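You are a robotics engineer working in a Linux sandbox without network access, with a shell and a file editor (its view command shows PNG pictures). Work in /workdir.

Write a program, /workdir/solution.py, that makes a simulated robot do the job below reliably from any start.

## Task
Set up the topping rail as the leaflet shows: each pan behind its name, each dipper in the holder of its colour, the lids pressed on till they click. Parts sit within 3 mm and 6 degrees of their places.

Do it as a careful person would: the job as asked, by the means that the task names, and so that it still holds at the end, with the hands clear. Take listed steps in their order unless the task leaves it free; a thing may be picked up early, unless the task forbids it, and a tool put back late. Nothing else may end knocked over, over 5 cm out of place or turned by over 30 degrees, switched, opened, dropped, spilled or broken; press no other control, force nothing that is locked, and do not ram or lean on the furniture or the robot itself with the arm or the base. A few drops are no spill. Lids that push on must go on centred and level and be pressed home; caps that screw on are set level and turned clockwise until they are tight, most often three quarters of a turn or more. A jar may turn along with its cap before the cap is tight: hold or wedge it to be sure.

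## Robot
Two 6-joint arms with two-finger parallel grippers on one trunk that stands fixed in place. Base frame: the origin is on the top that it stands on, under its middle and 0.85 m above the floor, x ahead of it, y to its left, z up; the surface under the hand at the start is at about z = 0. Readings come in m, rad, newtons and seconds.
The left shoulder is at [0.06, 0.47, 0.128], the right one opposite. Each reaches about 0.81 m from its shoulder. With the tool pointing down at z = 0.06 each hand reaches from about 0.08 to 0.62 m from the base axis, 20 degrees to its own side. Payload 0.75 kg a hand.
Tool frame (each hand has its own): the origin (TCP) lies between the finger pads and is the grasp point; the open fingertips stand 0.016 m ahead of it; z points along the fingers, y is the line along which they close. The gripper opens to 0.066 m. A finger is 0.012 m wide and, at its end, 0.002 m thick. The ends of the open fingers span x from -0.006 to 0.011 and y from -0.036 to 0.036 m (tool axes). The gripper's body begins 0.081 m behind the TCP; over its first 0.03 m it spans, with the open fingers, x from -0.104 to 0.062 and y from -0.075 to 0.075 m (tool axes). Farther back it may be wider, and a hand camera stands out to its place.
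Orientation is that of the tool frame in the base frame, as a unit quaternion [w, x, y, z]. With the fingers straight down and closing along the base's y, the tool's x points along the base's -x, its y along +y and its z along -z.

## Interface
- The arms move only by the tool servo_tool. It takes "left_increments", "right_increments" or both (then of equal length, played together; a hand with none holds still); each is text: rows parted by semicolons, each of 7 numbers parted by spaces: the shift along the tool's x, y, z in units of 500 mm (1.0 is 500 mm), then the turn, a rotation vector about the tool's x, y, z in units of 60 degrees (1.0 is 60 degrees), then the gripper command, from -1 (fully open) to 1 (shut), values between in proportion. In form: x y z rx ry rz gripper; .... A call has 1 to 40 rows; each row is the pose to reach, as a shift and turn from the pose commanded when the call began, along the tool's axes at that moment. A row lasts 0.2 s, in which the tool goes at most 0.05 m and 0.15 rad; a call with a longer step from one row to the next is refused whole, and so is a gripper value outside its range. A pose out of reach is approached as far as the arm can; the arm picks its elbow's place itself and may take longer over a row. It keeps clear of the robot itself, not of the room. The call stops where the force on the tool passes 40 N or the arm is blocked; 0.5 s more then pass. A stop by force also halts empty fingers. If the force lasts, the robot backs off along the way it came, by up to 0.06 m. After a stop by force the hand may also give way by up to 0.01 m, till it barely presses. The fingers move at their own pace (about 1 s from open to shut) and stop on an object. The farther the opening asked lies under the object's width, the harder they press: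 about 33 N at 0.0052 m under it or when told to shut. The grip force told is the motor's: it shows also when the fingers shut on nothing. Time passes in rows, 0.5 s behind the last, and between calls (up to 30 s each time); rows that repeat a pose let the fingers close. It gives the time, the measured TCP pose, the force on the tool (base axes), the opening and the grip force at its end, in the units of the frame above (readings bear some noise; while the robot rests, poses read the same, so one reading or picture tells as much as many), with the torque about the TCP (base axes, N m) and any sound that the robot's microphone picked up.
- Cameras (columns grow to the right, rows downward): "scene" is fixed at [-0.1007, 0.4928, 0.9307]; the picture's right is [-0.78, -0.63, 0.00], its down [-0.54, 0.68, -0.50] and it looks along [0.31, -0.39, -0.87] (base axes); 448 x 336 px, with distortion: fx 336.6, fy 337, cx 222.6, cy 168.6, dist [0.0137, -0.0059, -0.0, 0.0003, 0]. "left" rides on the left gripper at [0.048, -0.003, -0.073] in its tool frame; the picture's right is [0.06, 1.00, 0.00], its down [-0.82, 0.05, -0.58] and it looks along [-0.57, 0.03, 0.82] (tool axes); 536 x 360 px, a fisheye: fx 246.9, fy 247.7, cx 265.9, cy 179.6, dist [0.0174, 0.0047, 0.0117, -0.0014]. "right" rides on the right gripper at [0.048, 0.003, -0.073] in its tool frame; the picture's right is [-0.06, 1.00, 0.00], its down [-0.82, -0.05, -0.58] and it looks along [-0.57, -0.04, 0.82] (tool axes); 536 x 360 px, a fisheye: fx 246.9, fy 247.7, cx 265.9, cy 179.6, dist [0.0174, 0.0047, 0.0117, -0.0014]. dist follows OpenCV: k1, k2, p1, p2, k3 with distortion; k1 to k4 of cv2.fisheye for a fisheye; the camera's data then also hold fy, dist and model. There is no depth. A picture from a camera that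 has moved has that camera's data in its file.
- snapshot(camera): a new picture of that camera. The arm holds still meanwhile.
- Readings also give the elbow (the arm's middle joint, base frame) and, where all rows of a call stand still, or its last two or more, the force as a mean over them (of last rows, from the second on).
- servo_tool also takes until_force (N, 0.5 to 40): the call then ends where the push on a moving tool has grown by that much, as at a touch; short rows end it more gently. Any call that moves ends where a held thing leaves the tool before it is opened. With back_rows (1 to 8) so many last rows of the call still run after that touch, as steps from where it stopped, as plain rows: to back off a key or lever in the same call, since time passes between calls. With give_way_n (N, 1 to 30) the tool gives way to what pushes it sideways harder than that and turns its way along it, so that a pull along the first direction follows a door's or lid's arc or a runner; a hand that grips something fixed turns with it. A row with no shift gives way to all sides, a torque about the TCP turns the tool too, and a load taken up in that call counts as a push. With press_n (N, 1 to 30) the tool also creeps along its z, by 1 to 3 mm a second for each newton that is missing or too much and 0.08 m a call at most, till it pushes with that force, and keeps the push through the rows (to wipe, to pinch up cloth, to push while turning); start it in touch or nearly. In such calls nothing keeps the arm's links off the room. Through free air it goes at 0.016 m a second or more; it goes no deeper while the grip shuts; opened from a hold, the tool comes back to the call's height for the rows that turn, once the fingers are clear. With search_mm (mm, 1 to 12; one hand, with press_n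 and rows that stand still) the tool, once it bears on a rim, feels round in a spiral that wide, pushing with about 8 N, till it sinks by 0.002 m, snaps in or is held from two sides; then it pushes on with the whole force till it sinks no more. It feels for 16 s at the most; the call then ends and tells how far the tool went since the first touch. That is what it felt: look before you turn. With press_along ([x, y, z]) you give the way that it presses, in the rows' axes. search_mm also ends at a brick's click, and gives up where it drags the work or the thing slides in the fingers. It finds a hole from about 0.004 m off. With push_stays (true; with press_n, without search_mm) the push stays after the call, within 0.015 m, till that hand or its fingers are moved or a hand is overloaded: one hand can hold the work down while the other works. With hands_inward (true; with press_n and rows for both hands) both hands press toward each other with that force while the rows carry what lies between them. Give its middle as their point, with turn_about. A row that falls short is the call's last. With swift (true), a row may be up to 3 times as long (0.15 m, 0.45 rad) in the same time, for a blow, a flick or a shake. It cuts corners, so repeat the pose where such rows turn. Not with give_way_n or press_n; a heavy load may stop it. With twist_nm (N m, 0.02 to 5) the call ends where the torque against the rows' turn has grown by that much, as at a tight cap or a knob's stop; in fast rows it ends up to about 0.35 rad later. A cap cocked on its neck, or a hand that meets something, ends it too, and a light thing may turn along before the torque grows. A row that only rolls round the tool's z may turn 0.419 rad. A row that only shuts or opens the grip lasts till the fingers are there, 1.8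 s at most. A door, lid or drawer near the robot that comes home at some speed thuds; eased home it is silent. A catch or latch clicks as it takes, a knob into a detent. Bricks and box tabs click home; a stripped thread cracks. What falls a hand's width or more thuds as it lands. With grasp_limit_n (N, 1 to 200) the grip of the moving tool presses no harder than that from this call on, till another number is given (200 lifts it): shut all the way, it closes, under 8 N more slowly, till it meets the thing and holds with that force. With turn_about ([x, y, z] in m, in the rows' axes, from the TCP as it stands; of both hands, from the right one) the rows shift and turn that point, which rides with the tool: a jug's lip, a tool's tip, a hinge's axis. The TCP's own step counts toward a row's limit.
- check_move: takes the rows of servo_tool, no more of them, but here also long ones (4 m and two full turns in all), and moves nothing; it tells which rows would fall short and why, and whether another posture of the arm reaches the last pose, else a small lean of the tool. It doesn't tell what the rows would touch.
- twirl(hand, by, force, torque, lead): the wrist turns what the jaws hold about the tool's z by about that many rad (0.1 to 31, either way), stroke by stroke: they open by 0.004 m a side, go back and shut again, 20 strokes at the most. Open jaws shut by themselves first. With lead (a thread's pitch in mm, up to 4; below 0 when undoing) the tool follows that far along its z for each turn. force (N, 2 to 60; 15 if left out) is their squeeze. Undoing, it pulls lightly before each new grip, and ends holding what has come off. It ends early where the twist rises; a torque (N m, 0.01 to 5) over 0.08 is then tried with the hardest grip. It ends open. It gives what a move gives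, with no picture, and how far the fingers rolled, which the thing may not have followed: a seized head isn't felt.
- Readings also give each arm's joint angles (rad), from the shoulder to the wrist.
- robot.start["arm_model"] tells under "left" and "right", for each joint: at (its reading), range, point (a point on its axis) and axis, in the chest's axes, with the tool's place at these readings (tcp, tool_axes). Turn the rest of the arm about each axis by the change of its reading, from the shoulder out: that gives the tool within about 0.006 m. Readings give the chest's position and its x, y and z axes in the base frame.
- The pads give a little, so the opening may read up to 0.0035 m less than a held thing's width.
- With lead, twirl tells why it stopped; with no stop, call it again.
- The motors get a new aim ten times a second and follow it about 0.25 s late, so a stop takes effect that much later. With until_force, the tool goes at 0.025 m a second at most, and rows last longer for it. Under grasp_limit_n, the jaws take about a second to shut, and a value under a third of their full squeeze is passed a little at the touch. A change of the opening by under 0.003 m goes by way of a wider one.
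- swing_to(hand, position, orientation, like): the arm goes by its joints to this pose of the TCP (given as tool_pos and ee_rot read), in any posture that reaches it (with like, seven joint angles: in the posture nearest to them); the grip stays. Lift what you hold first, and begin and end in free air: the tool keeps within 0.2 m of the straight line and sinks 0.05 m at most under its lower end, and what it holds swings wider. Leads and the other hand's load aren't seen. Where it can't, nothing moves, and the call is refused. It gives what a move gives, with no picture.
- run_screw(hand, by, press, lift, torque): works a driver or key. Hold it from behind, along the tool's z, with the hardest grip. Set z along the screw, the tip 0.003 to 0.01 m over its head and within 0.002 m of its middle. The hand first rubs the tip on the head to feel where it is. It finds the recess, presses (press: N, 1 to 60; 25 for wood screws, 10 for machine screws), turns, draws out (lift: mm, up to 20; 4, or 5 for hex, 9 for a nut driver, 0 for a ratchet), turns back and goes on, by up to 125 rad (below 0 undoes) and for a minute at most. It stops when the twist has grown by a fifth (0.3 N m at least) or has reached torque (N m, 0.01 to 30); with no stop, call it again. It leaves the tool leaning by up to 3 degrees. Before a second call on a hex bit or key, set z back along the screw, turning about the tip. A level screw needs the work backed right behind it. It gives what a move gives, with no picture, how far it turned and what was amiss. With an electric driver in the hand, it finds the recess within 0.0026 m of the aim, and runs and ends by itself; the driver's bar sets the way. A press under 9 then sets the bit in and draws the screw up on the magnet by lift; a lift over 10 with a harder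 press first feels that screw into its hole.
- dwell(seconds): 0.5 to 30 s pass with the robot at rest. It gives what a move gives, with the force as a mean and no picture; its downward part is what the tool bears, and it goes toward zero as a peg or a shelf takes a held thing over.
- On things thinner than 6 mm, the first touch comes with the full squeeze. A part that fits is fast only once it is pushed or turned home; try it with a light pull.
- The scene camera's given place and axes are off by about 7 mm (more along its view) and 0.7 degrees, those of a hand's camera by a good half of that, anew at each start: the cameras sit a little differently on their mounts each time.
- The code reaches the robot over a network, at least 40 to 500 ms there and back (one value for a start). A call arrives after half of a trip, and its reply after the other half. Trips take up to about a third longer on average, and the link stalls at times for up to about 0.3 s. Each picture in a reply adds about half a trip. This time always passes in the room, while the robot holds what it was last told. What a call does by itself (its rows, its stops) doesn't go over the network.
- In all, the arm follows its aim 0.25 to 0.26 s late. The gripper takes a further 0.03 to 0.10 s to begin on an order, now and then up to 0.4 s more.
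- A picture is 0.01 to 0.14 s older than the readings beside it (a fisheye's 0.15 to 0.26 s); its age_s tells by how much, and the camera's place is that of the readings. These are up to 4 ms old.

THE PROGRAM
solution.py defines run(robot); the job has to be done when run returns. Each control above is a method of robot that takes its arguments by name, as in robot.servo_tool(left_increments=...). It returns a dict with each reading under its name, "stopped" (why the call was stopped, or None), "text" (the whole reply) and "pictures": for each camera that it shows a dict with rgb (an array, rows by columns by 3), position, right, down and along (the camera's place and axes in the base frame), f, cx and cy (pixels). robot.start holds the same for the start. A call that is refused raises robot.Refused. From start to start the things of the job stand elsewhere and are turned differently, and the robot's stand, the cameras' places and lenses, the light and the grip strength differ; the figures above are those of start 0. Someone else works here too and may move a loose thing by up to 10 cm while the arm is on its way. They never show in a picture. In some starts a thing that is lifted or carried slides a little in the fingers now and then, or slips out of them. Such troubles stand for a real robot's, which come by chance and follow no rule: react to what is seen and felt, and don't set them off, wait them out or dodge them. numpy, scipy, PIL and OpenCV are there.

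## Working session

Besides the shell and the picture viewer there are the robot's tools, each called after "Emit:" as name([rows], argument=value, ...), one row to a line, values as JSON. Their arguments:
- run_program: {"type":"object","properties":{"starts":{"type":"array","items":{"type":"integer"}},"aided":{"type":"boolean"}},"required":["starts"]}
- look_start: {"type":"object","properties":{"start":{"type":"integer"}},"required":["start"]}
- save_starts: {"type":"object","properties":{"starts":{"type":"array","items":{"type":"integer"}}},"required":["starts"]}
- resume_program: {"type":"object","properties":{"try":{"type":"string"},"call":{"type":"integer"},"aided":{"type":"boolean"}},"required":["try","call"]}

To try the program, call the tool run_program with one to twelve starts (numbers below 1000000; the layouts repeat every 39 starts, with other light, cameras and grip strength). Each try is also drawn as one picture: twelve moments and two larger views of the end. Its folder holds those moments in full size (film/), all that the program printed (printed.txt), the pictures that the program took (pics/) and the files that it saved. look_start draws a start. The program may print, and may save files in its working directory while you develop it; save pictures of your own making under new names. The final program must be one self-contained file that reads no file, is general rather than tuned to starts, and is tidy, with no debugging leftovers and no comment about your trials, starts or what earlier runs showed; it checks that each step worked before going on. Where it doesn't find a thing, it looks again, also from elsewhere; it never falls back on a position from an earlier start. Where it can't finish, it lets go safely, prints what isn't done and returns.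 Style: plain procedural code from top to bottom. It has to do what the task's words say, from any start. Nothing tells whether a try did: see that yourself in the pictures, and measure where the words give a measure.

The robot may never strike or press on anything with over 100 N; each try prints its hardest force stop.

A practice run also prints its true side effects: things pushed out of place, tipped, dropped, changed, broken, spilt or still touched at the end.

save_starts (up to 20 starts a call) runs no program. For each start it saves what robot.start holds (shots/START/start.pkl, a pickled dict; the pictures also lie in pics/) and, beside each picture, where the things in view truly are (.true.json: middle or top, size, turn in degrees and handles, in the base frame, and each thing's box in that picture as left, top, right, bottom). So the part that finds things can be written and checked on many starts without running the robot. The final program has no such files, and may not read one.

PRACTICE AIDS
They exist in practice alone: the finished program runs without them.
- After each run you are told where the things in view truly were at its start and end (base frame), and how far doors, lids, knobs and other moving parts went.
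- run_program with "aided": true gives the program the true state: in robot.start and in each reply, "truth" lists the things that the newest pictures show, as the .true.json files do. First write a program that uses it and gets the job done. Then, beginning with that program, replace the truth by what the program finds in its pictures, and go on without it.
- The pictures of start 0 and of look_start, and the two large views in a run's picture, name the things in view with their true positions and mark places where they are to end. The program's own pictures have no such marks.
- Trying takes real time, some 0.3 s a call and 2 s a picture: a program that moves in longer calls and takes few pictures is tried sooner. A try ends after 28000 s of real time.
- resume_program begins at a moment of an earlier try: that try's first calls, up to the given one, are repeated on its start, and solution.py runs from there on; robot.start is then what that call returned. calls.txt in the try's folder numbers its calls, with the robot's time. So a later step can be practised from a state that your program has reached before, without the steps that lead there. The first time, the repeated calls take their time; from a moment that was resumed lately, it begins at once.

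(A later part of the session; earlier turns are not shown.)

Emit:
run_program(starts=[40,41,42,46,58,60,67,74], aided=true)

```text
start 40: the program ran to its end; ended at 903 s after 336 calls; force stops 0; side effects: none; picture: runs/015_start40/film.png
truly, at the start (base frame, m): topping rail middle [0.326, 0.023, 0.043], turned 177.0 degrees; tapioca pan middle [0.388, 0.2, 0.033], turned -90.0 degrees; dipper middle [0.276, -0.254, 0.064], turned -88.0 degrees; mango jelly pan middle [0.239, 0.347, 0.033], turned -94.0 degrees; dipper middle [0.338, -0.252, 0.064], turned -88.0 degrees; red bean pan middle [0.394, 0.33, 0.033], turned -91.0 degrees; dipper middle [0.214, -0.257, 0.064], turned -88.0 degrees; ice pack middle [0.273, 0.21, 0.017], turned -92.0 degrees; support bar middle [0.29, -0.335, 0.013], turned 81.0 degrees; ice pack middle [0.115, 0.034, 0.011], turned 72.0 degrees; support bar middle [0.062, -0.278, 0.007], turned 54.0 degrees; pan lid middle [0.438, -0.299, 0.02], turned 74.0 degrees; pan lid middle [0.429, -0.423, 0.02], turned -88.0 degrees; pan lid middle [0.281, -0.431, 0.02], turned -167.0 degrees; right topping tray middle [0.338, -0.355, 0.005], turned -88.0 degrees; topping rail leaflet middle [0.616, 0.038, 0.133], turned -93.0 degrees
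truly, at the end (base frame, m): topping rail middle [0.326, 0.023, 0.043], turned 177.0 degrees; tapioca pan middle [0.388, 0.2, 0.033], turned -90.0 degrees; dipper middle [0.276, -0.254, 0.064], turned -88.0 degrees; mango jelly pan middle [0.239, 0.347, 0.033], turned -94.0 degrees; dipper middle [0.338, -0.252, 0.064], turned -88.0 degrees; red bean pan middle [0.394, 0.33, 0.033], turned -91.0 degrees; dipper middle [0.214, -0.257, 0.064], turned -88.0 degrees; ice pack middle [0.262, -0.001, 0.017], turned 178.0 degrees; support bar middle [0.292, -0.334, 0.013], turned 80.0 degrees; ice pack middle [0.384, -0.008, 0.017], turned 177.0 degrees; support bar middle [0.28, -0.003, 0.078], turned 177.0 degrees; pan lid middle [0.438, -0.299, 0.02], turned 74.0 degrees; pan lid middle [0.429, -0.423, 0.02], turned -88.0 degrees; pan lid middle [0.281, -0.431, 0.02], turned -167.0 degrees; right topping tray middle [0.338, -0.355, 0.005], turned -88.0 degrees; water pitcher lid middle [0.566, 0.538, 0.288], turned -111.0 degrees
truly, parts that move: pocket scale power key slides from 0 (shut) to 2 (open) mm: -0 at the start, -0 to -0 on the way, -0 at the end; coffee scale tare key slides from 0 (shut) to 2 (open) mm: -0 at the start, -0 to -0 on the way, -0 at the end; pocket scale tare key slides from 0 (shut) to 2 (open) mm: -0 at the start, -0 to -0 on the way, -0 at the end; middle bench drawer slides from 0 (shut) to 340 (open) mm: 0 at the start, 0 to 0 on the way, 0 at the end

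    thing, grip, place, T = cheapest_move(job, things, places)
                            ~~~~~~~~~~~~~^^^^^^^^^^^^^^^^^^^^^
  File "solution.py", line 1251, in cheapest_move
    raise Trouble(f"no hand can bring the {kind} to its place")
<run_path>.Trouble: no hand can bring the bar to its place

start 41: the program ran to its end; ended at 1486 s after 551 calls; force stops 2, the hardest at 40 N; side effects: tr pan1 is still touched; tr pan1 does not stay where it was left; picture: runs/015_start41/film.png
truly, at the start (base frame, m): topping rail middle [0.35, 0.044, 0.043], turned -90.0 degrees; tapioca pan middle [0.456, 0.28, 0.033], turned -25.0 degrees; dipper middle [0.265, -0.15, 0.064], turned -92.0 degrees; mango jelly pan middle [0.28, 0.415, 0.033], turned -89.0 degrees; dipper middle [0.327, -0.152, 0.064], turned -92.0 degrees; red bean pan middle [0.435, 0.414, 0.033], turned -86.0 degrees; dipper middle [0.203, -0.148, 0.064], turned -92.0 degrees; ice pack middle [0.057, 0.29, 0.011], turned 103.0 degrees; support bar middle [0.576, -0.356, 0.007], turned -45.0 degrees; ice pack middle [0.112, 0.138, 0.011], turned -140.0 degrees; support bar middle [0.23, -0.261, 0.013], turned 95.0 degrees; pan lid middle [0.409, -0.209, 0.02], turned -92.0 degrees; pan lid middle [0.404, -0.33, 0.02], turned -92.0 degrees; pan lid middle [0.246, -0.333, 0.02], turned -92.0 degrees; left topping tray middle [0.358, 0.35, 0.005], turned -87.0 degrees; right topping tray middle [0.319, -0.255, 0.005], turned -92.0 degrees
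truly, at the end (base frame, m): topping rail middle [0.35, 0.044, 0.043], turned -90.0 degrees; tapioca pan middle [0.445, 0.291, 0.033], turned -27.0 degrees; dipper middle [0.265, -0.15, 0.064], turned -92.0 degrees; mango jelly pan middle [0.308, 0.381, 0.127], turned -114.0 degrees; dipper middle [0.327, -0.152, 0.064], turned -92.0 degrees; red bean pan middle [0.438, 0.414, 0.033], turned -87.0 degrees; dipper middle [0.203, -0.148, 0.064], turned -92.0 degrees; ice pack middle [0.376, -0.02, 0.017], turned -90.0 degrees; support bar middle [0.378, 0.089, 0.078], turned 90.0 degrees; ice pack middle [0.378, 0.104, 0.017], turned -91.0 degrees; support bar middle [0.378, -0.002, 0.078], turned -90.0 degrees; pan lid middle [0.409, -0.209, 0.02], turned -92.0 degrees; pan lid middle [0.404, -0.33, 0.02], turned -92.0 degrees; pan lid middle [0.246, -0.333, 0.02], turned -92.0 degrees; left topping tray middle [0.359, 0.35, 0.005], turned -87.0 degrees; right topping tray middle [0.319, -0.255, 0.005], turned -92.0 degrees
truly, parts that move: middle bench drawer slides from 0 (shut) to 340 (open) mm: 0 at the start, 0 to 0 on the way, 0 at the end; coffee scale power key slides from 0 (shut) to 2 (open) mm: -0 at the start, -0 to -0 on the way, -0 at the end; coffee scale tare key slides from 0 (shut) to 2 (open) mm: -0 at the start, -0 to -0 on the way, -0 at the end; pocket scale power key slides from 0 (shut) to 2 (open) mm: -0 at the start, -0 to -0 on the way, -0 at the end; pocket scale tare key slides from 0 (shut) to 2 (open) mm: -0 at the start, -0 to -0 on the way, -0 at the end
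.py", line 1434, in set_down
    check_hold(job, look(job, hand), 0.02)
    ~~~~~~~~~~^^^^^^^^^^^^^^^^^^^^^^^^^^^^
  File "solution.py", line 1337, in check_hold
    raise Trouble(f"the {thing['kind']} isn't in the hand as it should be")
<run_path>.Trouble: the pan isn't in the hand as it should be

start 42: the program did not end by itself; ended at 175 s after 85 calls; force stops 0; side effects: none; picture: runs/015_start42/film.png
truly, at the start (base frame, m): topping rail middle [0.294, -0.111, 0.043], turned 90.0 degrees; tapioca pan middle [0.36, 0.123, 0.033], turned -95.0 degrees; dipper middle [0.237, -0.359, 0.064], turned -89.0 degrees; mango jelly pan middle [0.224, 0.281, 0.033], turned -99.0 degrees; dipper middle [0.299, -0.358, 0.064], turned -89.0 degrees; red bean pan middle [0.376, 0.252, 0.033], turned -96.0 degrees; dipper middle [0.175, -0.361, 0.064], turned -89.0 degrees; ice pack middle [0.247, 0.142, 0.017], turned -97.0 degrees; support bar middle [0.226, -0.418, 0.013], turned -89.0 degrees; ice pack middle [0.045, -0.152, 0.011], turned -56.0 degrees; support bar middle [0.227, -0.46, 0.013], turned -89.0 degrees; pan lid middle [0.384, -0.409, 0.02], turned -89.0 degrees; pan lid middle [0.387, -0.531, 0.02], turned -89.0 degrees; pan lid middle [0.229, -0.543, 0.02], turned -89.0 degrees; water pitcher lid middle [0.566, 0.438, 0.288], turned -111.0 degrees; water pitcher middle [0.549, 0.444, 0.15], turned -111.0 degrees
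truly, at the end (base frame, m): topping rail middle [0.294, -0.111, 0.043], turned 90.0 degrees; tapioca pan middle [0.36, 0.123, 0.033], turned -95.0 degrees; dipper middle [0.237, -0.359, 0.064], turned -89.0 degrees; mango jelly pan middle [0.224, 0.281, 0.033], turned -99.0 degrees; dipper middle [0.299, -0.358, 0.064], turned -89.0 degrees; red bean pan middle [0.376, 0.252, 0.033], turned -96.0 degrees; dipper middle [0.175, -0.361, 0.064], turned -89.0 degrees; ice pack middle [0.247, 0.142, 0.017], turned -97.0 degrees; support bar middle [0.226, -0.418, 0.013], turned -89.0 degrees; ice pack middle [0.045, -0.152, 0.011], turned -56.0 degrees; support bar middle [0.227, -0.46, 0.013], turned -89.0 degrees; pan lid middle [0.384, -0.409, 0.02], turned -89.0 degrees; pan lid middle [0.387, -0.531, 0.02], turned -89.0 degrees; pan lid middle [0.229, -0.543, 0.02], turned -89.0 degrees; left topping tray middle [0.289, 0.202, 0.005], turned -97.0 degrees; right topping tray middle [0.297, -0.461, 0.005], turned -89.0 degrees
truly, parts that move: pocket scale tare key slides from 0 (shut) to 2 (open) mm: -0 at the start, -0 to -0 on the way, -0 at the end; pocket scale power key slides from 0 (shut) to 2 (open) mm: -0 at the start, -0 to -0 on the way, -0 at the end; coffee scale tare key slides from 0 (shut) to 2 (open) mm: -0 at the start, -0 to -0 on the way, -0 at the end

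start 46: the program ran to its end; ended at 1234 s after 504 calls; force stops 2, the hardest at 43 N; side effects: none; picture: runs/015_start46/film.png
truly, at the start (base frame, m): topping rail middle [0.3, -0.057, 0.043], turned -89.0 degrees; tapioca pan middle [0.447, 0.198, 0.033], turned -81.0 degrees; dipper middle [0.268, -0.257, 0.064], turned -89.0 degrees; mango jelly pan middle [0.276, 0.318, 0.033], turned -85.0 degrees; dipper middle [0.33, -0.256, 0.064], turned -89.0 degrees; red bean pan middle [0.431, 0.327, 0.033], turned -82.0 degrees; dipper middle [0.206, -0.258, 0.064], turned -89.0 degrees; ice pack middle [0.333, 0.189, 0.017], turned -83.0 degrees; support bar middle [0.474, -0.618, 0.007], turned 113.0 degrees; ice pack middle [0.255, 0.179, 0.017], turned -83.0 degrees; support bar middle [0.098, -0.125, 0.007], turned 123.0 degrees; pan lid middle [0.415, -0.307, 0.02], turned -89.0 degrees; pan lid middle [0.429, -0.439, 0.02], turned 101.0 degrees; pan lid middle [0.275, -0.422, 0.02], turned 137.0 degrees; left topping tray middle [0.359, 0.258, 0.005], turned -83.0 degrees; right topping tray middle [0.328, -0.359, 0.005], turned -89.0 degrees
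truly, at the end (base frame, m): topping rail middle [0.299, -0.046, 0.043], turned -89.0 degrees; tapioca pan middle [0.325, 0.044, 0.062], turned -89.0 degrees; dipper middle [0.268, -0.257, 0.064], turned -89.0 degrees; mango jelly pan middle [0.275, 0.316, 0.033], turned -85.0 degrees; dipper middle [0.33, -0.256, 0.064], turned -89.0 degrees; red bean pan middle [0.431, 0.327, 0.033], turned -82.0 degrees; dipper middle [0.206, -0.258, 0.064], turned -89.0 degrees; ice pack middle [0.327, -0.109, 0.017], turned -89.0 degrees; support bar middle [0.326, 0.0, 0.078], turned 91.0 degrees; ice pack middle [0.326, 0.014, 0.017], turned -89.0 degrees; support bar middle [0.328, -0.09, 0.078], turned -89.0 degrees; pan lid middle [0.415, -0.307, 0.02], turned -89.0 degrees; pan lid middle [0.429, -0.439, 0.02], turned 101.0 degrees; pan lid middle [0.275, -0.422, 0.02], turned 137.0 degrees; left topping tray middle [0.36, 0.258, 0.005], turned -83.0 degrees; right topping tray middle [0.328, -0.359, 0.005], turned -89.0 degrees
truly, parts that move: middle bench drawer slides from 0 (shut) to 340 (open) mm: 0 at the start, 0 to 0 on the way, 0 at the end; coffee scale power key slides from 0 (shut) to 2 (open) mm: -0 at the start, -0 to -0 on the way, -0 at the end; coffee scale tare key slides from 0 (shut) to 2 (open) mm: -0 at the start, -0 to -0 on the way, -0 at the end
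play(job, hand, aims)
    ~~~~^^^^^^^^^^^^^^^^^
  File "solution.py", line 745, in play
    raise Trouble(f"the {hand} arm was stopped ({stopped})")
<run_path>.Trouble: the left arm was stopped (stopped in row 10 (left hand): the held thing left the tool; the commanded pose is now the measured one)

start 58: the program ran to its end; ended at 1609 s after 655 calls; force stops 0; side effects: none; picture: runs/015_start58/film.png
truly, at the start (base frame, m): topping rail middle [0.324, 0.013, 0.043], turned 178.0 degrees; tapioca pan middle [0.44, 0.265, 0.033], turned -89.0 degrees; dipper middle [0.271, -0.183, 0.064], turned -102.0 degrees; mango jelly pan middle [0.286, 0.407, 0.033], turned -93.0 degrees; dipper middle [0.331, -0.196, 0.064], turned -102.0 degrees; red bean pan middle [0.441, 0.395, 0.033], turned -90.0 degrees; dipper middle [0.21, -0.171, 0.064], turned -102.0 degrees; ice pack middle [0.325, 0.271, 0.017], turned -91.0 degrees; support bar middle [0.614, -0.222, 0.007], turned 30.0 degrees; ice pack middle [0.072, 0.159, 0.011], turned -77.0 degrees; support bar middle [0.217, -0.271, 0.013], turned 64.0 degrees; pan lid middle [0.402, -0.266, 0.02], turned -102.0 degrees; pan lid middle [0.377, -0.385, 0.02], turned -102.0 degrees; pan lid middle [0.221, -0.36, 0.02], turned -102.0 degrees; right topping tray middle [0.306, -0.296, 0.005], turned -102.0 degrees; left topping tray middle [0.36, 0.336, 0.005], turned -91.0 degrees
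truly, at the end (base frame, m): topping rail middle [0.315, 0.035, 0.043], turned 172.0 degrees; tapioca pan middle [0.439, 0.263, 0.033], turned -89.0 degrees; dipper middle [0.271, -0.183, 0.064], turned -102.0 degrees; mango jelly pan middle [0.292, 0.41, 0.033], turned -99.0 degrees; dipper middle [0.331, -0.196, 0.064], turned -102.0 degrees; red bean pan middle [0.413, 0.361, 0.033], turned -107.0 degrees; dipper middle [0.21, -0.171, 0.064], turned -102.0 degrees; ice pack middle [0.369, -0.002, 0.017], turned 171.0 degrees; support bar middle [0.356, 0.0, 0.078], turned 172.0 degrees; ice pack middle [0.249, 0.016, 0.017], turned 171.0 degrees; support bar middle [0.266, 0.014, 0.078], turned -8.0 degrees; pan lid middle [0.402, -0.266, 0.02], turned -102.0 degrees; pan lid middle [0.377, -0.385, 0.02], turned -102.0 degrees; pan lid middle [0.221, -0.36, 0.02], turned -102.0 degrees; left topping tray middle [0.36, 0.336, 0.005], turned -91.0 degrees; water pitcher middle [0.608, 0.585, 0.15], turned -103.0 degrees
truly, parts that move: middle bench drawer slides from 0 (shut) to 340 (open) mm: 0 at the start, 0 to 0 on the way, 0 at the end; coffee scale tare key slides from 0 (shut) to 2 (open) mm: -0 at the start, -0 to -0 on the way, -0 at the end; coffee scale power key slides from 0 (shut) to 2 (open) mm: -0 at the start, -0 to -0 on the way, -0 at the end; pocket scale power key slides from 0 (shut) to 2 (open) mm: -0 at the start, -0 to -0 on the way, -0 at the end
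ion.py", line 1682, in run
    real_run(tap)
    ~~~~~~~~^^^^^
  File "solution.py", line 1639, in run
    do_step(job, kind)
    ~~~~~~~^^^^^^^^^^^
  File "solution.py", line 1632, in do_step
    raise Trouble(f"a {kind} doesn't get to its place")
<run_path>.Trouble: a pan doesn't get to its place

start 60: the program did not end by itself; ended at 183 s after 85 calls; force stops 0; side effects: none; picture: runs/015_start60/film.png
truly, at the start (base frame, m): topping rail middle [0.325, 0.048, 0.043], turned -92.0 degrees; tapioca pan middle [0.41, 0.275, 0.033], turned -94.0 degrees; dipper middle [0.286, -0.184, 0.064], turned -90.0 degrees; mango jelly pan middle [0.277, 0.444, 0.033], turned 17.0 degrees; dipper middle [0.348, -0.183, 0.064], turned -90.0 degrees; red bean pan middle [0.411, 0.408, 0.033], turned 77.0 degrees; dipper middle [0.224, -0.184, 0.064], turned -90.0 degrees; ice pack middle [0.284, 0.307, 0.017], turned -96.0 degrees; support bar middle [0.491, 0.046, 0.007], turned -160.0 degrees; ice pack middle [0.148, -0.036, 0.011], turned 52.0 degrees; support bar middle [0.113, -0.212, 0.007], turned 169.0 degrees; pan lid middle [0.433, -0.236, 0.02], turned -90.0 degrees; pan lid middle [0.433, -0.358, 0.02], turned -90.0 degrees; pan lid middle [0.258, -0.348, 0.02], turned 37.0 degrees; right topping tray middle [0.345, -0.286, 0.005], turned -90.0 degrees; left topping tray middle [0.326, 0.368, 0.005], turned -96.0 degrees
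truly, at the end (base frame, m): topping rail middle [0.325, 0.048, 0.043], turned -92.0 degrees; tapioca pan middle [0.41, 0.275, 0.033], turned -94.0 degrees; dipper middle [0.286, -0.184, 0.064], turned -90.0 degrees; mango jelly pan middle [0.277, 0.444, 0.033], turned 17.0 degrees; dipper middle [0.348, -0.183, 0.064], turned -90.0 degrees; red bean pan middle [0.411, 0.408, 0.033], turned 77.0 degrees; dipper middle [0.224, -0.184, 0.064], turned -90.0 degrees; ice pack middle [0.284, 0.307, 0.017], turned -96.0 degrees; support bar middle [0.491, 0.046, 0.007], turned -160.0 degrees; ice pack middle [0.148, -0.036, 0.011], turned 52.0 degrees; support bar middle [0.113, -0.212, 0.007], turned 169.0 degrees; pan lid middle [0.433, -0.236, 0.02], turned -90.0 degrees; pan lid middle [0.433, -0.358, 0.02], turned -90.0 degrees; pan lid middle [0.258, -0.348, 0.02], turned 37.0 degrees; right topping tray middle [0.345, -0.286, 0.005], turned -90.0 degrees; topping rail leaflet middle [0.655, 0.036, 0.133], turned -95.0 degrees
truly, parts that move: middle bench drawer slides from 0 (shut) to 340 (open) mm: 0 at the start, 0 to 0 on the way, 0 at the end; pocket scale tare key slides from 0 (shut) to 2 (open) mm: -0 at the start, -0 to -0 on the way, -0 at the end; coffee scale tare key slides from 0 (shut) to 2 (open) mm: -0 at the start, -0 to -0 on the way, -0 at the end; coffee scale power key slides from 0 (shut) to 2 (open) mm: -0 at the start, -0 to -0 on the way, -0 at the end

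start 67: the program ran to its end; ended at 909 s after 318 calls; force stops 0; side effects: none; picture: runs/015_start67/film.png
truly, at the start (base frame, m): topping rail middle [0.266, -0.049, 0.043], turned -21.0 degrees; tapioca pan middle [0.399, 0.196, 0.033], turned -82.0 degrees; dipper middle [0.219, -0.312, 0.064], turned -87.0 degrees; mango jelly pan middle [0.231, 0.32, 0.033], turned -86.0 degrees; dipper middle [0.281, -0.308, 0.064], turned -87.0 degrees; red bean pan middle [0.387, 0.325, 0.033], turned -83.0 degrees; dipper middle [0.157, -0.316, 0.064], turned -87.0 degrees; ice pack middle [0.266, 0.225, 0.017], turned -176.0 degrees; support bar middle [0.211, -0.37, 0.013], turned -87.0 degrees; ice pack middle [0.036, 0.2, 0.011], turned 122.0 degrees; support bar middle [0.066, -0.345, 0.007], turned -95.0 degrees; pan lid middle [0.368, -0.356, 0.02], turned -87.0 degrees; pan lid middle [0.376, -0.478, 0.02], turned -87.0 degrees; pan lid middle [0.237, -0.48, 0.02], turned 41.0 degrees; topping rail leaflet middle [0.605, -0.058, 0.133], turned -93.0 degrees; left topping tray middle [0.313, 0.258, 0.005], turned -84.0 degrees
truly, at the end (base frame, m): topping rail middle [0.266, -0.049, 0.043], turned -21.0 degrees; tapioca pan middle [0.399, 0.196, 0.033], turned -82.0 degrees; dipper middle [0.219, -0.312, 0.064], turned -87.0 degrees; mango jelly pan middle [0.231, 0.32, 0.033], turned -86.0 degrees; dipper middle [0.281, -0.308, 0.064], turned -87.0 degrees; red bean pan middle [0.387, 0.325, 0.033], turned -83.0 degrees; dipper middle [0.157, -0.317, 0.064], turned -90.0 degrees; ice pack middle [0.22, 0.0, 0.017], turned -21.0 degrees; support bar middle [0.234, -0.007, 0.078], turned 159.0 degrees; ice pack middle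 [0.334, -0.046, 0.017], turned -20.0 degrees; support bar middle [0.066, -0.345, 0.007], turned -95.0 degrees; pan lid middle [0.368, -0.356, 0.02], turned -87.0 degrees; pan lid middle [0.376, -0.478, 0.02], turned -87.0 degrees; pan lid middle [0.236, -0.48, 0.02], turned 41.0 degrees; water pitcher middle [0.549, 0.494, 0.15], turned -111.0 degrees; right topping tray middle [0.283, -0.411, 0.005], turned -87.0 degrees
truly, parts that move: coffee scale tare key slides from 0 (shut) to 2 (open) mm: -0 at the start, -0 to -0 on the way, -0 at the end; pocket scale tare key slides from 0 (shut) to 2 (open) mm: -0 at the start, -0 to -0 on the way, -0 at the end; middle bench drawer slides from 0 (shut) to 340 (open) mm: 0 at the start, 0 to 0 on the way, 0 at the end
ion.py", line 1682, in run
    real_run(tap)
    ~~~~~~~~^^^^^
  File "solution.py", line 1639, in run
    do_step(job, kind)
    ~~~~~~~^^^^^^^^^^^
  File "solution.py", line 1632, in do_step
    raise Trouble(f"a {kind} doesn't get to its place")
<run_path>.Trouble: a bar doesn't get to its place

start 74: the program ran to its end; ended at 700 s after 255 calls; force stops 0; side effects: none; picture: runs/015_start74/film.png
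truly, at the start (base frame, m): topping rail middle [0.343, 0.032, 0.043], turned -87.0 degrees; tapioca pan middle [0.433, 0.295, 0.033], turned -82.0 degrees; dipper middle [0.314, -0.166, 0.064], turned -90.0 degrees; mango jelly pan middle [0.249, 0.429, 0.033], turned 139.0 degrees; dipper middle [0.376, -0.166, 0.064], turned -90.0 degrees; red bean pan middle [0.42, 0.425, 0.033], turned -83.0 degrees; dipper middle [0.252, -0.167, 0.064], turned -90.0 degrees; ice pack middle [0.318, 0.288, 0.017], turned -84.0 degrees; support bar middle [0.51, -0.042, 0.007], turned 178.0 degrees; ice pack middle [0.14, 0.09, 0.011], turned -39.0 degrees; support bar middle [0.346, -0.512, 0.007], turned 55.0 degrees; pan lid middle [0.46, -0.218, 0.02], turned -90.0 degrees; pan lid middle [0.461, -0.34, 0.02], turned -90.0 degrees; pan lid middle [0.303, -0.349, 0.02], turned -90.0 degrees; right topping tray middle [0.372, -0.269, 0.005], turned -90.0 degrees; left topping tray middle [0.346, 0.357, 0.005], turned -84.0 degrees
truly, at the end (base frame, m): topping rail middle [0.343, 0.032, 0.043], turned -87.0 degrees; tapioca pan middle [0.433, 0.295, 0.033], turned -82.0 degrees; dipper middle [0.314, -0.166, 0.064], turned -90.0 degrees; mango jelly pan middle [0.249, 0.429, 0.033], turned 139.0 degrees; dipper middle [0.376, -0.166, 0.064], turned -90.0 degrees; red bean pan middle [0.42, 0.425, 0.033], turned -83.0 degrees; dipper middle [0.252, -0.167, 0.064], turned -90.0 degrees; ice pack middle [0.368, 0.093, 0.017], turned -87.0 degrees; support bar middle [0.51, -0.042, 0.007], turned 178.0 degrees; ice pack middle [0.373, -0.031, 0.017], turned -87.0 degrees; support bar middle [0.373, -0.012, 0.078], turned -88.0 degrees; pan lid middle [0.46, -0.218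, 0.02], turned -90.0 degrees; pan lid middle [0.461, -0.34, 0.02], turned -90.0 degrees; pan lid middle [0.303, -0.349, 0.02], turned -90.0 degrees; left topping tray middle [0.346, 0.357, 0.005], turned -84.0 degrees; right topping tray middle [0.372, -0.269, 0.005], turned -90.0 degrees
truly, parts that move: middle bench drawer slides from 0 (shut) to 340 (open) mm: 0 at the start, 0 to 0 on the way, 0 at the end; coffee scale tare key slides from 0 (shut) to 2 (open) mm: -0 at the start, -0 to -0 on the way, -0 at the end; coffee scale power key slides from 0 (shut) to 2 (open) mm: -0 at the start, -0 to -0 on the way, -0 at the end; pocket scale power key slides from 0 (shut) to 2 (open) mm: -0 at the start, -0 to -0 on the way, -0 at the end

    thing, grip, place, T = cheapest_move(job, things, places)
                            ~~~~~~~~~~~~~^^^^^^^^^^^^^^^^^^^^^
  File "solution.py", line 1251, in cheapest_move
    raise Trouble(f"no hand can bring the {kind} to its place")
<run_path>.Trouble: no hand can bring the bar to its place
```

```bash
cd /workdir
ls runs/015_start42; cat runs/015_start42/printed.txt; free -m | head -2; for s in 40 74 67; do echo == $s; grep -e MOVE -e RESULT -e TROUB -e FORGET -e "^plan" -e relay -e "^way" -e "search rail" -e RETRY -e MISPL -e "^calls" runs/015_start$s/notes.txt | cut -c1-170 | head -32; done
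```

```text
calls.txt
film
film.png
pics
printed.txt
solution.py
               total        used        free      shared  buff/cache   available
Mem:            3984         315        3722          13         141        3669
== 40
search rail [np.float64(0.85), np.float64(0.66), np.float64(0.45)] [ 0.2 -0.1 -0.1 -1.4 -0.7 -0.4]
plan pack [2.1 1.3 2.9 1. ]
MOVE pack left call 85 [276.4 208.3   5.8] to [62.6 27.3  6. ] tool [-39.7   0.   26.3] [ 0.1 -0.  -1. ]
RESULT pack 117 4 0.73 [-2.1 -0.4 -0.3  0.2 -0.2 14.1] 0.84 [-5.  -0.8 -7.   4.5 53.1 11.3]
MISPLACED pack
plan pack [2.1]
MOVE pack left call 117 [116.   28.8   0.3] to [-62.6  27.3   6. ] tool [45.6  0.  25.4] [-0.5  0.  -0.8]
RESULT pack 147 4 0.86 [ 0.2 -0.1 -0.3 -0.3  0.2 -3.4] 0.89 [  0.5  -0.6  -3.  -22.8  32.3  -7.6]
plan bar [0.8 0.7 0.1 0. ]
MOVE bar right call 147 [  61.6 -280.     1.6] to [45.  27.3 71. ] tool [ 0.  -9.5 20. ] [ 0.  0. -1.]
RESULT bar 191 4 0.83 [-0.7  0.2 -0.2 -0.6  0.6  1.3] 0.85 [ -1.4   0.2  -2.2 -10.2  44.3   0.5]
plan bar [0.8]
MOVE bar right call 191 [ 289.1 -338.1    7. ] to [-45.   27.3  71. ] tool [  0.  -21.5  20. ] [ 0.  0. -1.]
RETRY bar 217
RETRY bar 227
RETRY bar 239
RETRY bar 249
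RETRY bar 271
TROUBLE 272 the bar doesn't go into its place
plan bar [0.8]
MOVE bar right call 283 [ 289.2 -337.3    6.4] to [-45.   27.3  71. ] tool [ -0.  -12.9  21.4] [ 0.   0.2 -1. ]
TROUBLE 299 the right hand doesn't get to its goal
plan bar [0.8]
MOVE bar right call 309 [ 289.9 -337.5    5.7] to [-45.   27.3  71. ] tool [ 0.  -5.8 20.4] [-0.   0.2 -1. ]
TROUBLE 326 the bar can't be set in with this grip
plan bar [inf]
relay inf None
calls 336 cpu 174.80675149500001
== 74
search rail [np.float64(0.86), np.float64(0.65), np.float64(0.62)] [ 0.1  0.   0.2  1.4  1.4 -0.3]
way left 4 0.3
search rail [np.float64(0.84), np.float64(0.6), np.float64(0.41)] [ 0.1 -0.1 -0.2  0.3 -0.5 -0.8]
search rail [np.float64(0.85), np.float64(0.61), np.float64(0.64)] [-0.1 -0.   0.2 -1.8 -0.5  1. ]
plan pack [1.  inf 1.  1.1]
MOVE pack left call 151 [321.2 288.    6.4] to [-62.6  27.3   6. ] tool [-41.8   0.   26.3] [ 0.3 -0.  -1. ]
RESULT pack 183 4 0.92 [ 0.2  0.6 -0.1  0.   0.1 10.6] 0.92 [ 0.2  0.6 -0.2  7.3  6.1 10.6]
plan pack [1.1]
MOVE pack right call 183 [140.6  90.2  -0.3] to [62.6 27.3  6. ] tool [41.8  0.  26.3] [-0.3  0.  -1. ]
RESULT pack 216 4 0.88 [-1.2 -0.  -0.2 -0.   0.1  2. ] 0.90 [-1.7  0.2 -1.6 16.9 31.2  2.5]
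plan bar [1.4 0.1 inf inf]
MOVE bar right call 216 [ 346.5 -514.3    0.2] to [45.  27.3 71. ] tool [ 0.   6.2 20.4] [-0.   0.2 -1. ]
RESULT bar 255 4 0.87 [ 0.4 -0.1 -0.   0.2  0.3  3.8] 0.86 [-0.1  0.8 -0.9 10.5 26.8  1.1]
plan bar [inf]
relay inf None
calls 255 cpu 207.311741977
== 67
search rail [np.float64(0.83), np.float64(0.47), np.float64(0.5)] [ 1.1 -0.7  0.7  1.3 -2.1 -3. ]
plan pack [1.1 inf 1.  2.2]
MOVE pack left call 103 [264.1 225.8   7.9] to [-62.6  27.3   6. ] tool [-41.8   0.   26.3] [ 0.3 -0.  -1. ]
RESULT pack 133 4 0.77 [ -0.2   1.   -0.1   0.   -0.1 -12.4] 0.77 [ -0.1   1.1  -0.6   9.5  -4.1 -12.1]
plan pack [2.2]
MOVE pack right call 133 [ 35.6 197.    0.9] to [62.6 27.3  6. ] tool [-41.4   0.   28.1] [ 0.5  0.  -0.8]
RESULT pack 167 4 0.85 [-2.4 -0.8 -0.2  0.5 -0.  10.4] 0.89 [ -2.3  -0.7  -1.1  12.5 -11.6   7.8]
MISPLACED pack
plan bar [0.8 0.8 2.3 1.8]
MOVE bar right call 167 [ 211.6 -370.4    5.9] to [-45.   27.3  71. ] tool [ 0.   2.5 20. ] [ 0.  0. -1.]
RESULT bar 201 4 0.88 [ 0.   0.2  0.2  0.2 -0.4 -5.1] 0.88 [  0.2   0.    0.3   3.7 -20.4  -5.2]
plan bar [1.8]
MOVE bar right call 201 [  67.  -345.     0.7] to [45.  27.3 71. ] tool [  0.  -35.4  19. ] [-0.   0.6 -0.8]
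TROUBLE 209 the right hand doesn't get to its goal
plan bar [2.]
MOVE bar right call 212 [  66.5 -344.5    0.8] to [45.  27.3 71. ] tool [  0.  -35.4  19. ] [-0.   0.6 -0.8]
TROUBLE 219 the right hand doesn't get to its goal
plan bar [2.1]
MOVE bar right call 222 [  66.3 -344.5    0.9] to [45.  27.3 71. ] tool [ -0.  -31.4  21.9] [ 0.   0.6 -0.8]
TROUBLE 230 the right hand doesn't get to its goal
plan bar [2.2]
MOVE bar right call 233 [  65.4 -345.3    0.8] to [45.  27.3 71. ] tool [  0.  -23.4  19. ] [-0.   0.6 -0.8]
TROUBLE 241 the right hand doesn't get to its goal
plan bar [2.1]
MOVE bar right call 244 [  66.4 -345.3    0.9] to [45.  27.3 71. ] tool [  0.  -35.4  19. ] [-0.   0.6 -0.8]
TROUBLE 251 the right hand doesn't get to its goal
plan bar [2.4]
MOVE bar right call 254 [  65.9 -344.5    0.9] to [45.  27.3 71. ] tool [ -0.  -31.4  21.9] [ 0.   0.6 -0.8]
TROUBLE 262 the right hand doesn't get to its goal
plan bar [2.5]
MOVE bar right call 265 [  65.3 -345.1    0.8] to [45.  27.3 71. ] tool [  0.  -23.4  19. ] [-0.   0.6 -0.8]
TROUBLE 273 the right hand doesn't get to its goal
```

```bash
cd /workdir && wc -l src/* && cat build.py && cat harness.py
```

```text
   72 src/a_base.py
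   73 src/b_arm.py
  175 src/c_shapes.py
  174 src/d_see.py
   65 src/e_find.py
  286 src/f_move.py
  252 src/g_survey.py
  171 src/h_plan.py
  245 src/i_work.py
  129 src/j_run.py
 1642 total
import sys,glob
s=''.join(open(f).read() for f in sorted(glob.glob('/workdir/src/*.py')))
if sys.argv[1]=='final': s=''.join(l for l in s.splitlines(True) if not l.rstrip().endswith('#dbg'))
else:
    s+=open('/workdir/harness.py').read()
    for f in sys.argv[2:]: s+=open(f).read()
open('/workdir/solution.py','w').write(s);compile(s,'solution.py','exec');print(len(s.splitlines()),'lines')


# ================= development harness
import pickle, time, traceback, os
np.set_printoptions(precision=1, suppress=True, linewidth=220)
NOTES, SEENLOG = [], []
def note(*a):
    NOTES.append(" ".join(str(x) for x in a))
def seen(view, thing, T):
    SEENLOG.append((view["call"], view["camera"], (thing["kind"], thing["colour"]), T))
def checkpoint(job, tag, extra=None):
    STATES[job["robot"].count] = (tag, pickle.dumps(({k: (v if k != "reading" else {a: b for a, b in v.items() if a != "pictures"}) for k, v in job.items() if k not in ("robot", "trays")}, extra)))
    if "trays" in job: STATES["trays"] = np.packbits(job["trays"]), job["trays"].shape
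STATES = {}
class Tap:
    def __init__(s, robot, count=0):
        s.r, s.start, s.Refused, s.count, s.log = robot, robot.start, robot.Refused, count, []
        s.keep("start", {}, robot.start)
    def keep(s, name, k, r):
        r = dict(r); r["pictures"] = {c: {a: b for a, b in p.items() if a != "rgb"} for c, p in r.get("pictures", {}).items()}
        s.log.append((s.count, name, k, r))
    def __getattr__(s, name):
        def f(**k):
            r = getattr(s.r, name)(**k); s.count += 1; s.keep(name, k, r)
            return {a: b for a, b in r.items() if a != "truth"}
        return f
real_run = run
def run(robot):
    tap = Tap(robot, RESUME[1] if RESUME else 0); t0 = time.process_time()
    try:
        if RESUME:
            S = pickle.load(open("/workdir/runs/%s/states.pkl" % RESUME[0], "rb"))
            job, extra = pickle.loads(S[RESUME[1]][1]); job["robot"] = tap
            job["trays"] = np.unpackbits(S["trays"][0])[:np.prod(S["trays"][1])].reshape(S["trays"][1]) > 0
            for h in HANDS:
                if np.allclose(job["goal"][h], PARKED[h]): job["goal"][h] = PARKED[h]
            for t in job["things"]: t["shape"] = SHAPES[t["kind"], t["colour"]]
            resumed(job, extra)
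        else:
            real_run(tap)
    except Exception:
        note(traceback.format_exc()); print(traceback.format_exc()[-300:])
    finally:
        note("calls", tap.count, "cpu", time.process_time() - t0)
        open("notes.txt", "w").write("\n".join(NOTES) + "\n")
        pickle.dump(tap.log, open("log.pkl", "wb")); pickle.dump(SEENLOG, open("seen.pkl", "wb")); pickle.dump(STATES, open("states.pkl", "wb"))
RESUME = None
```

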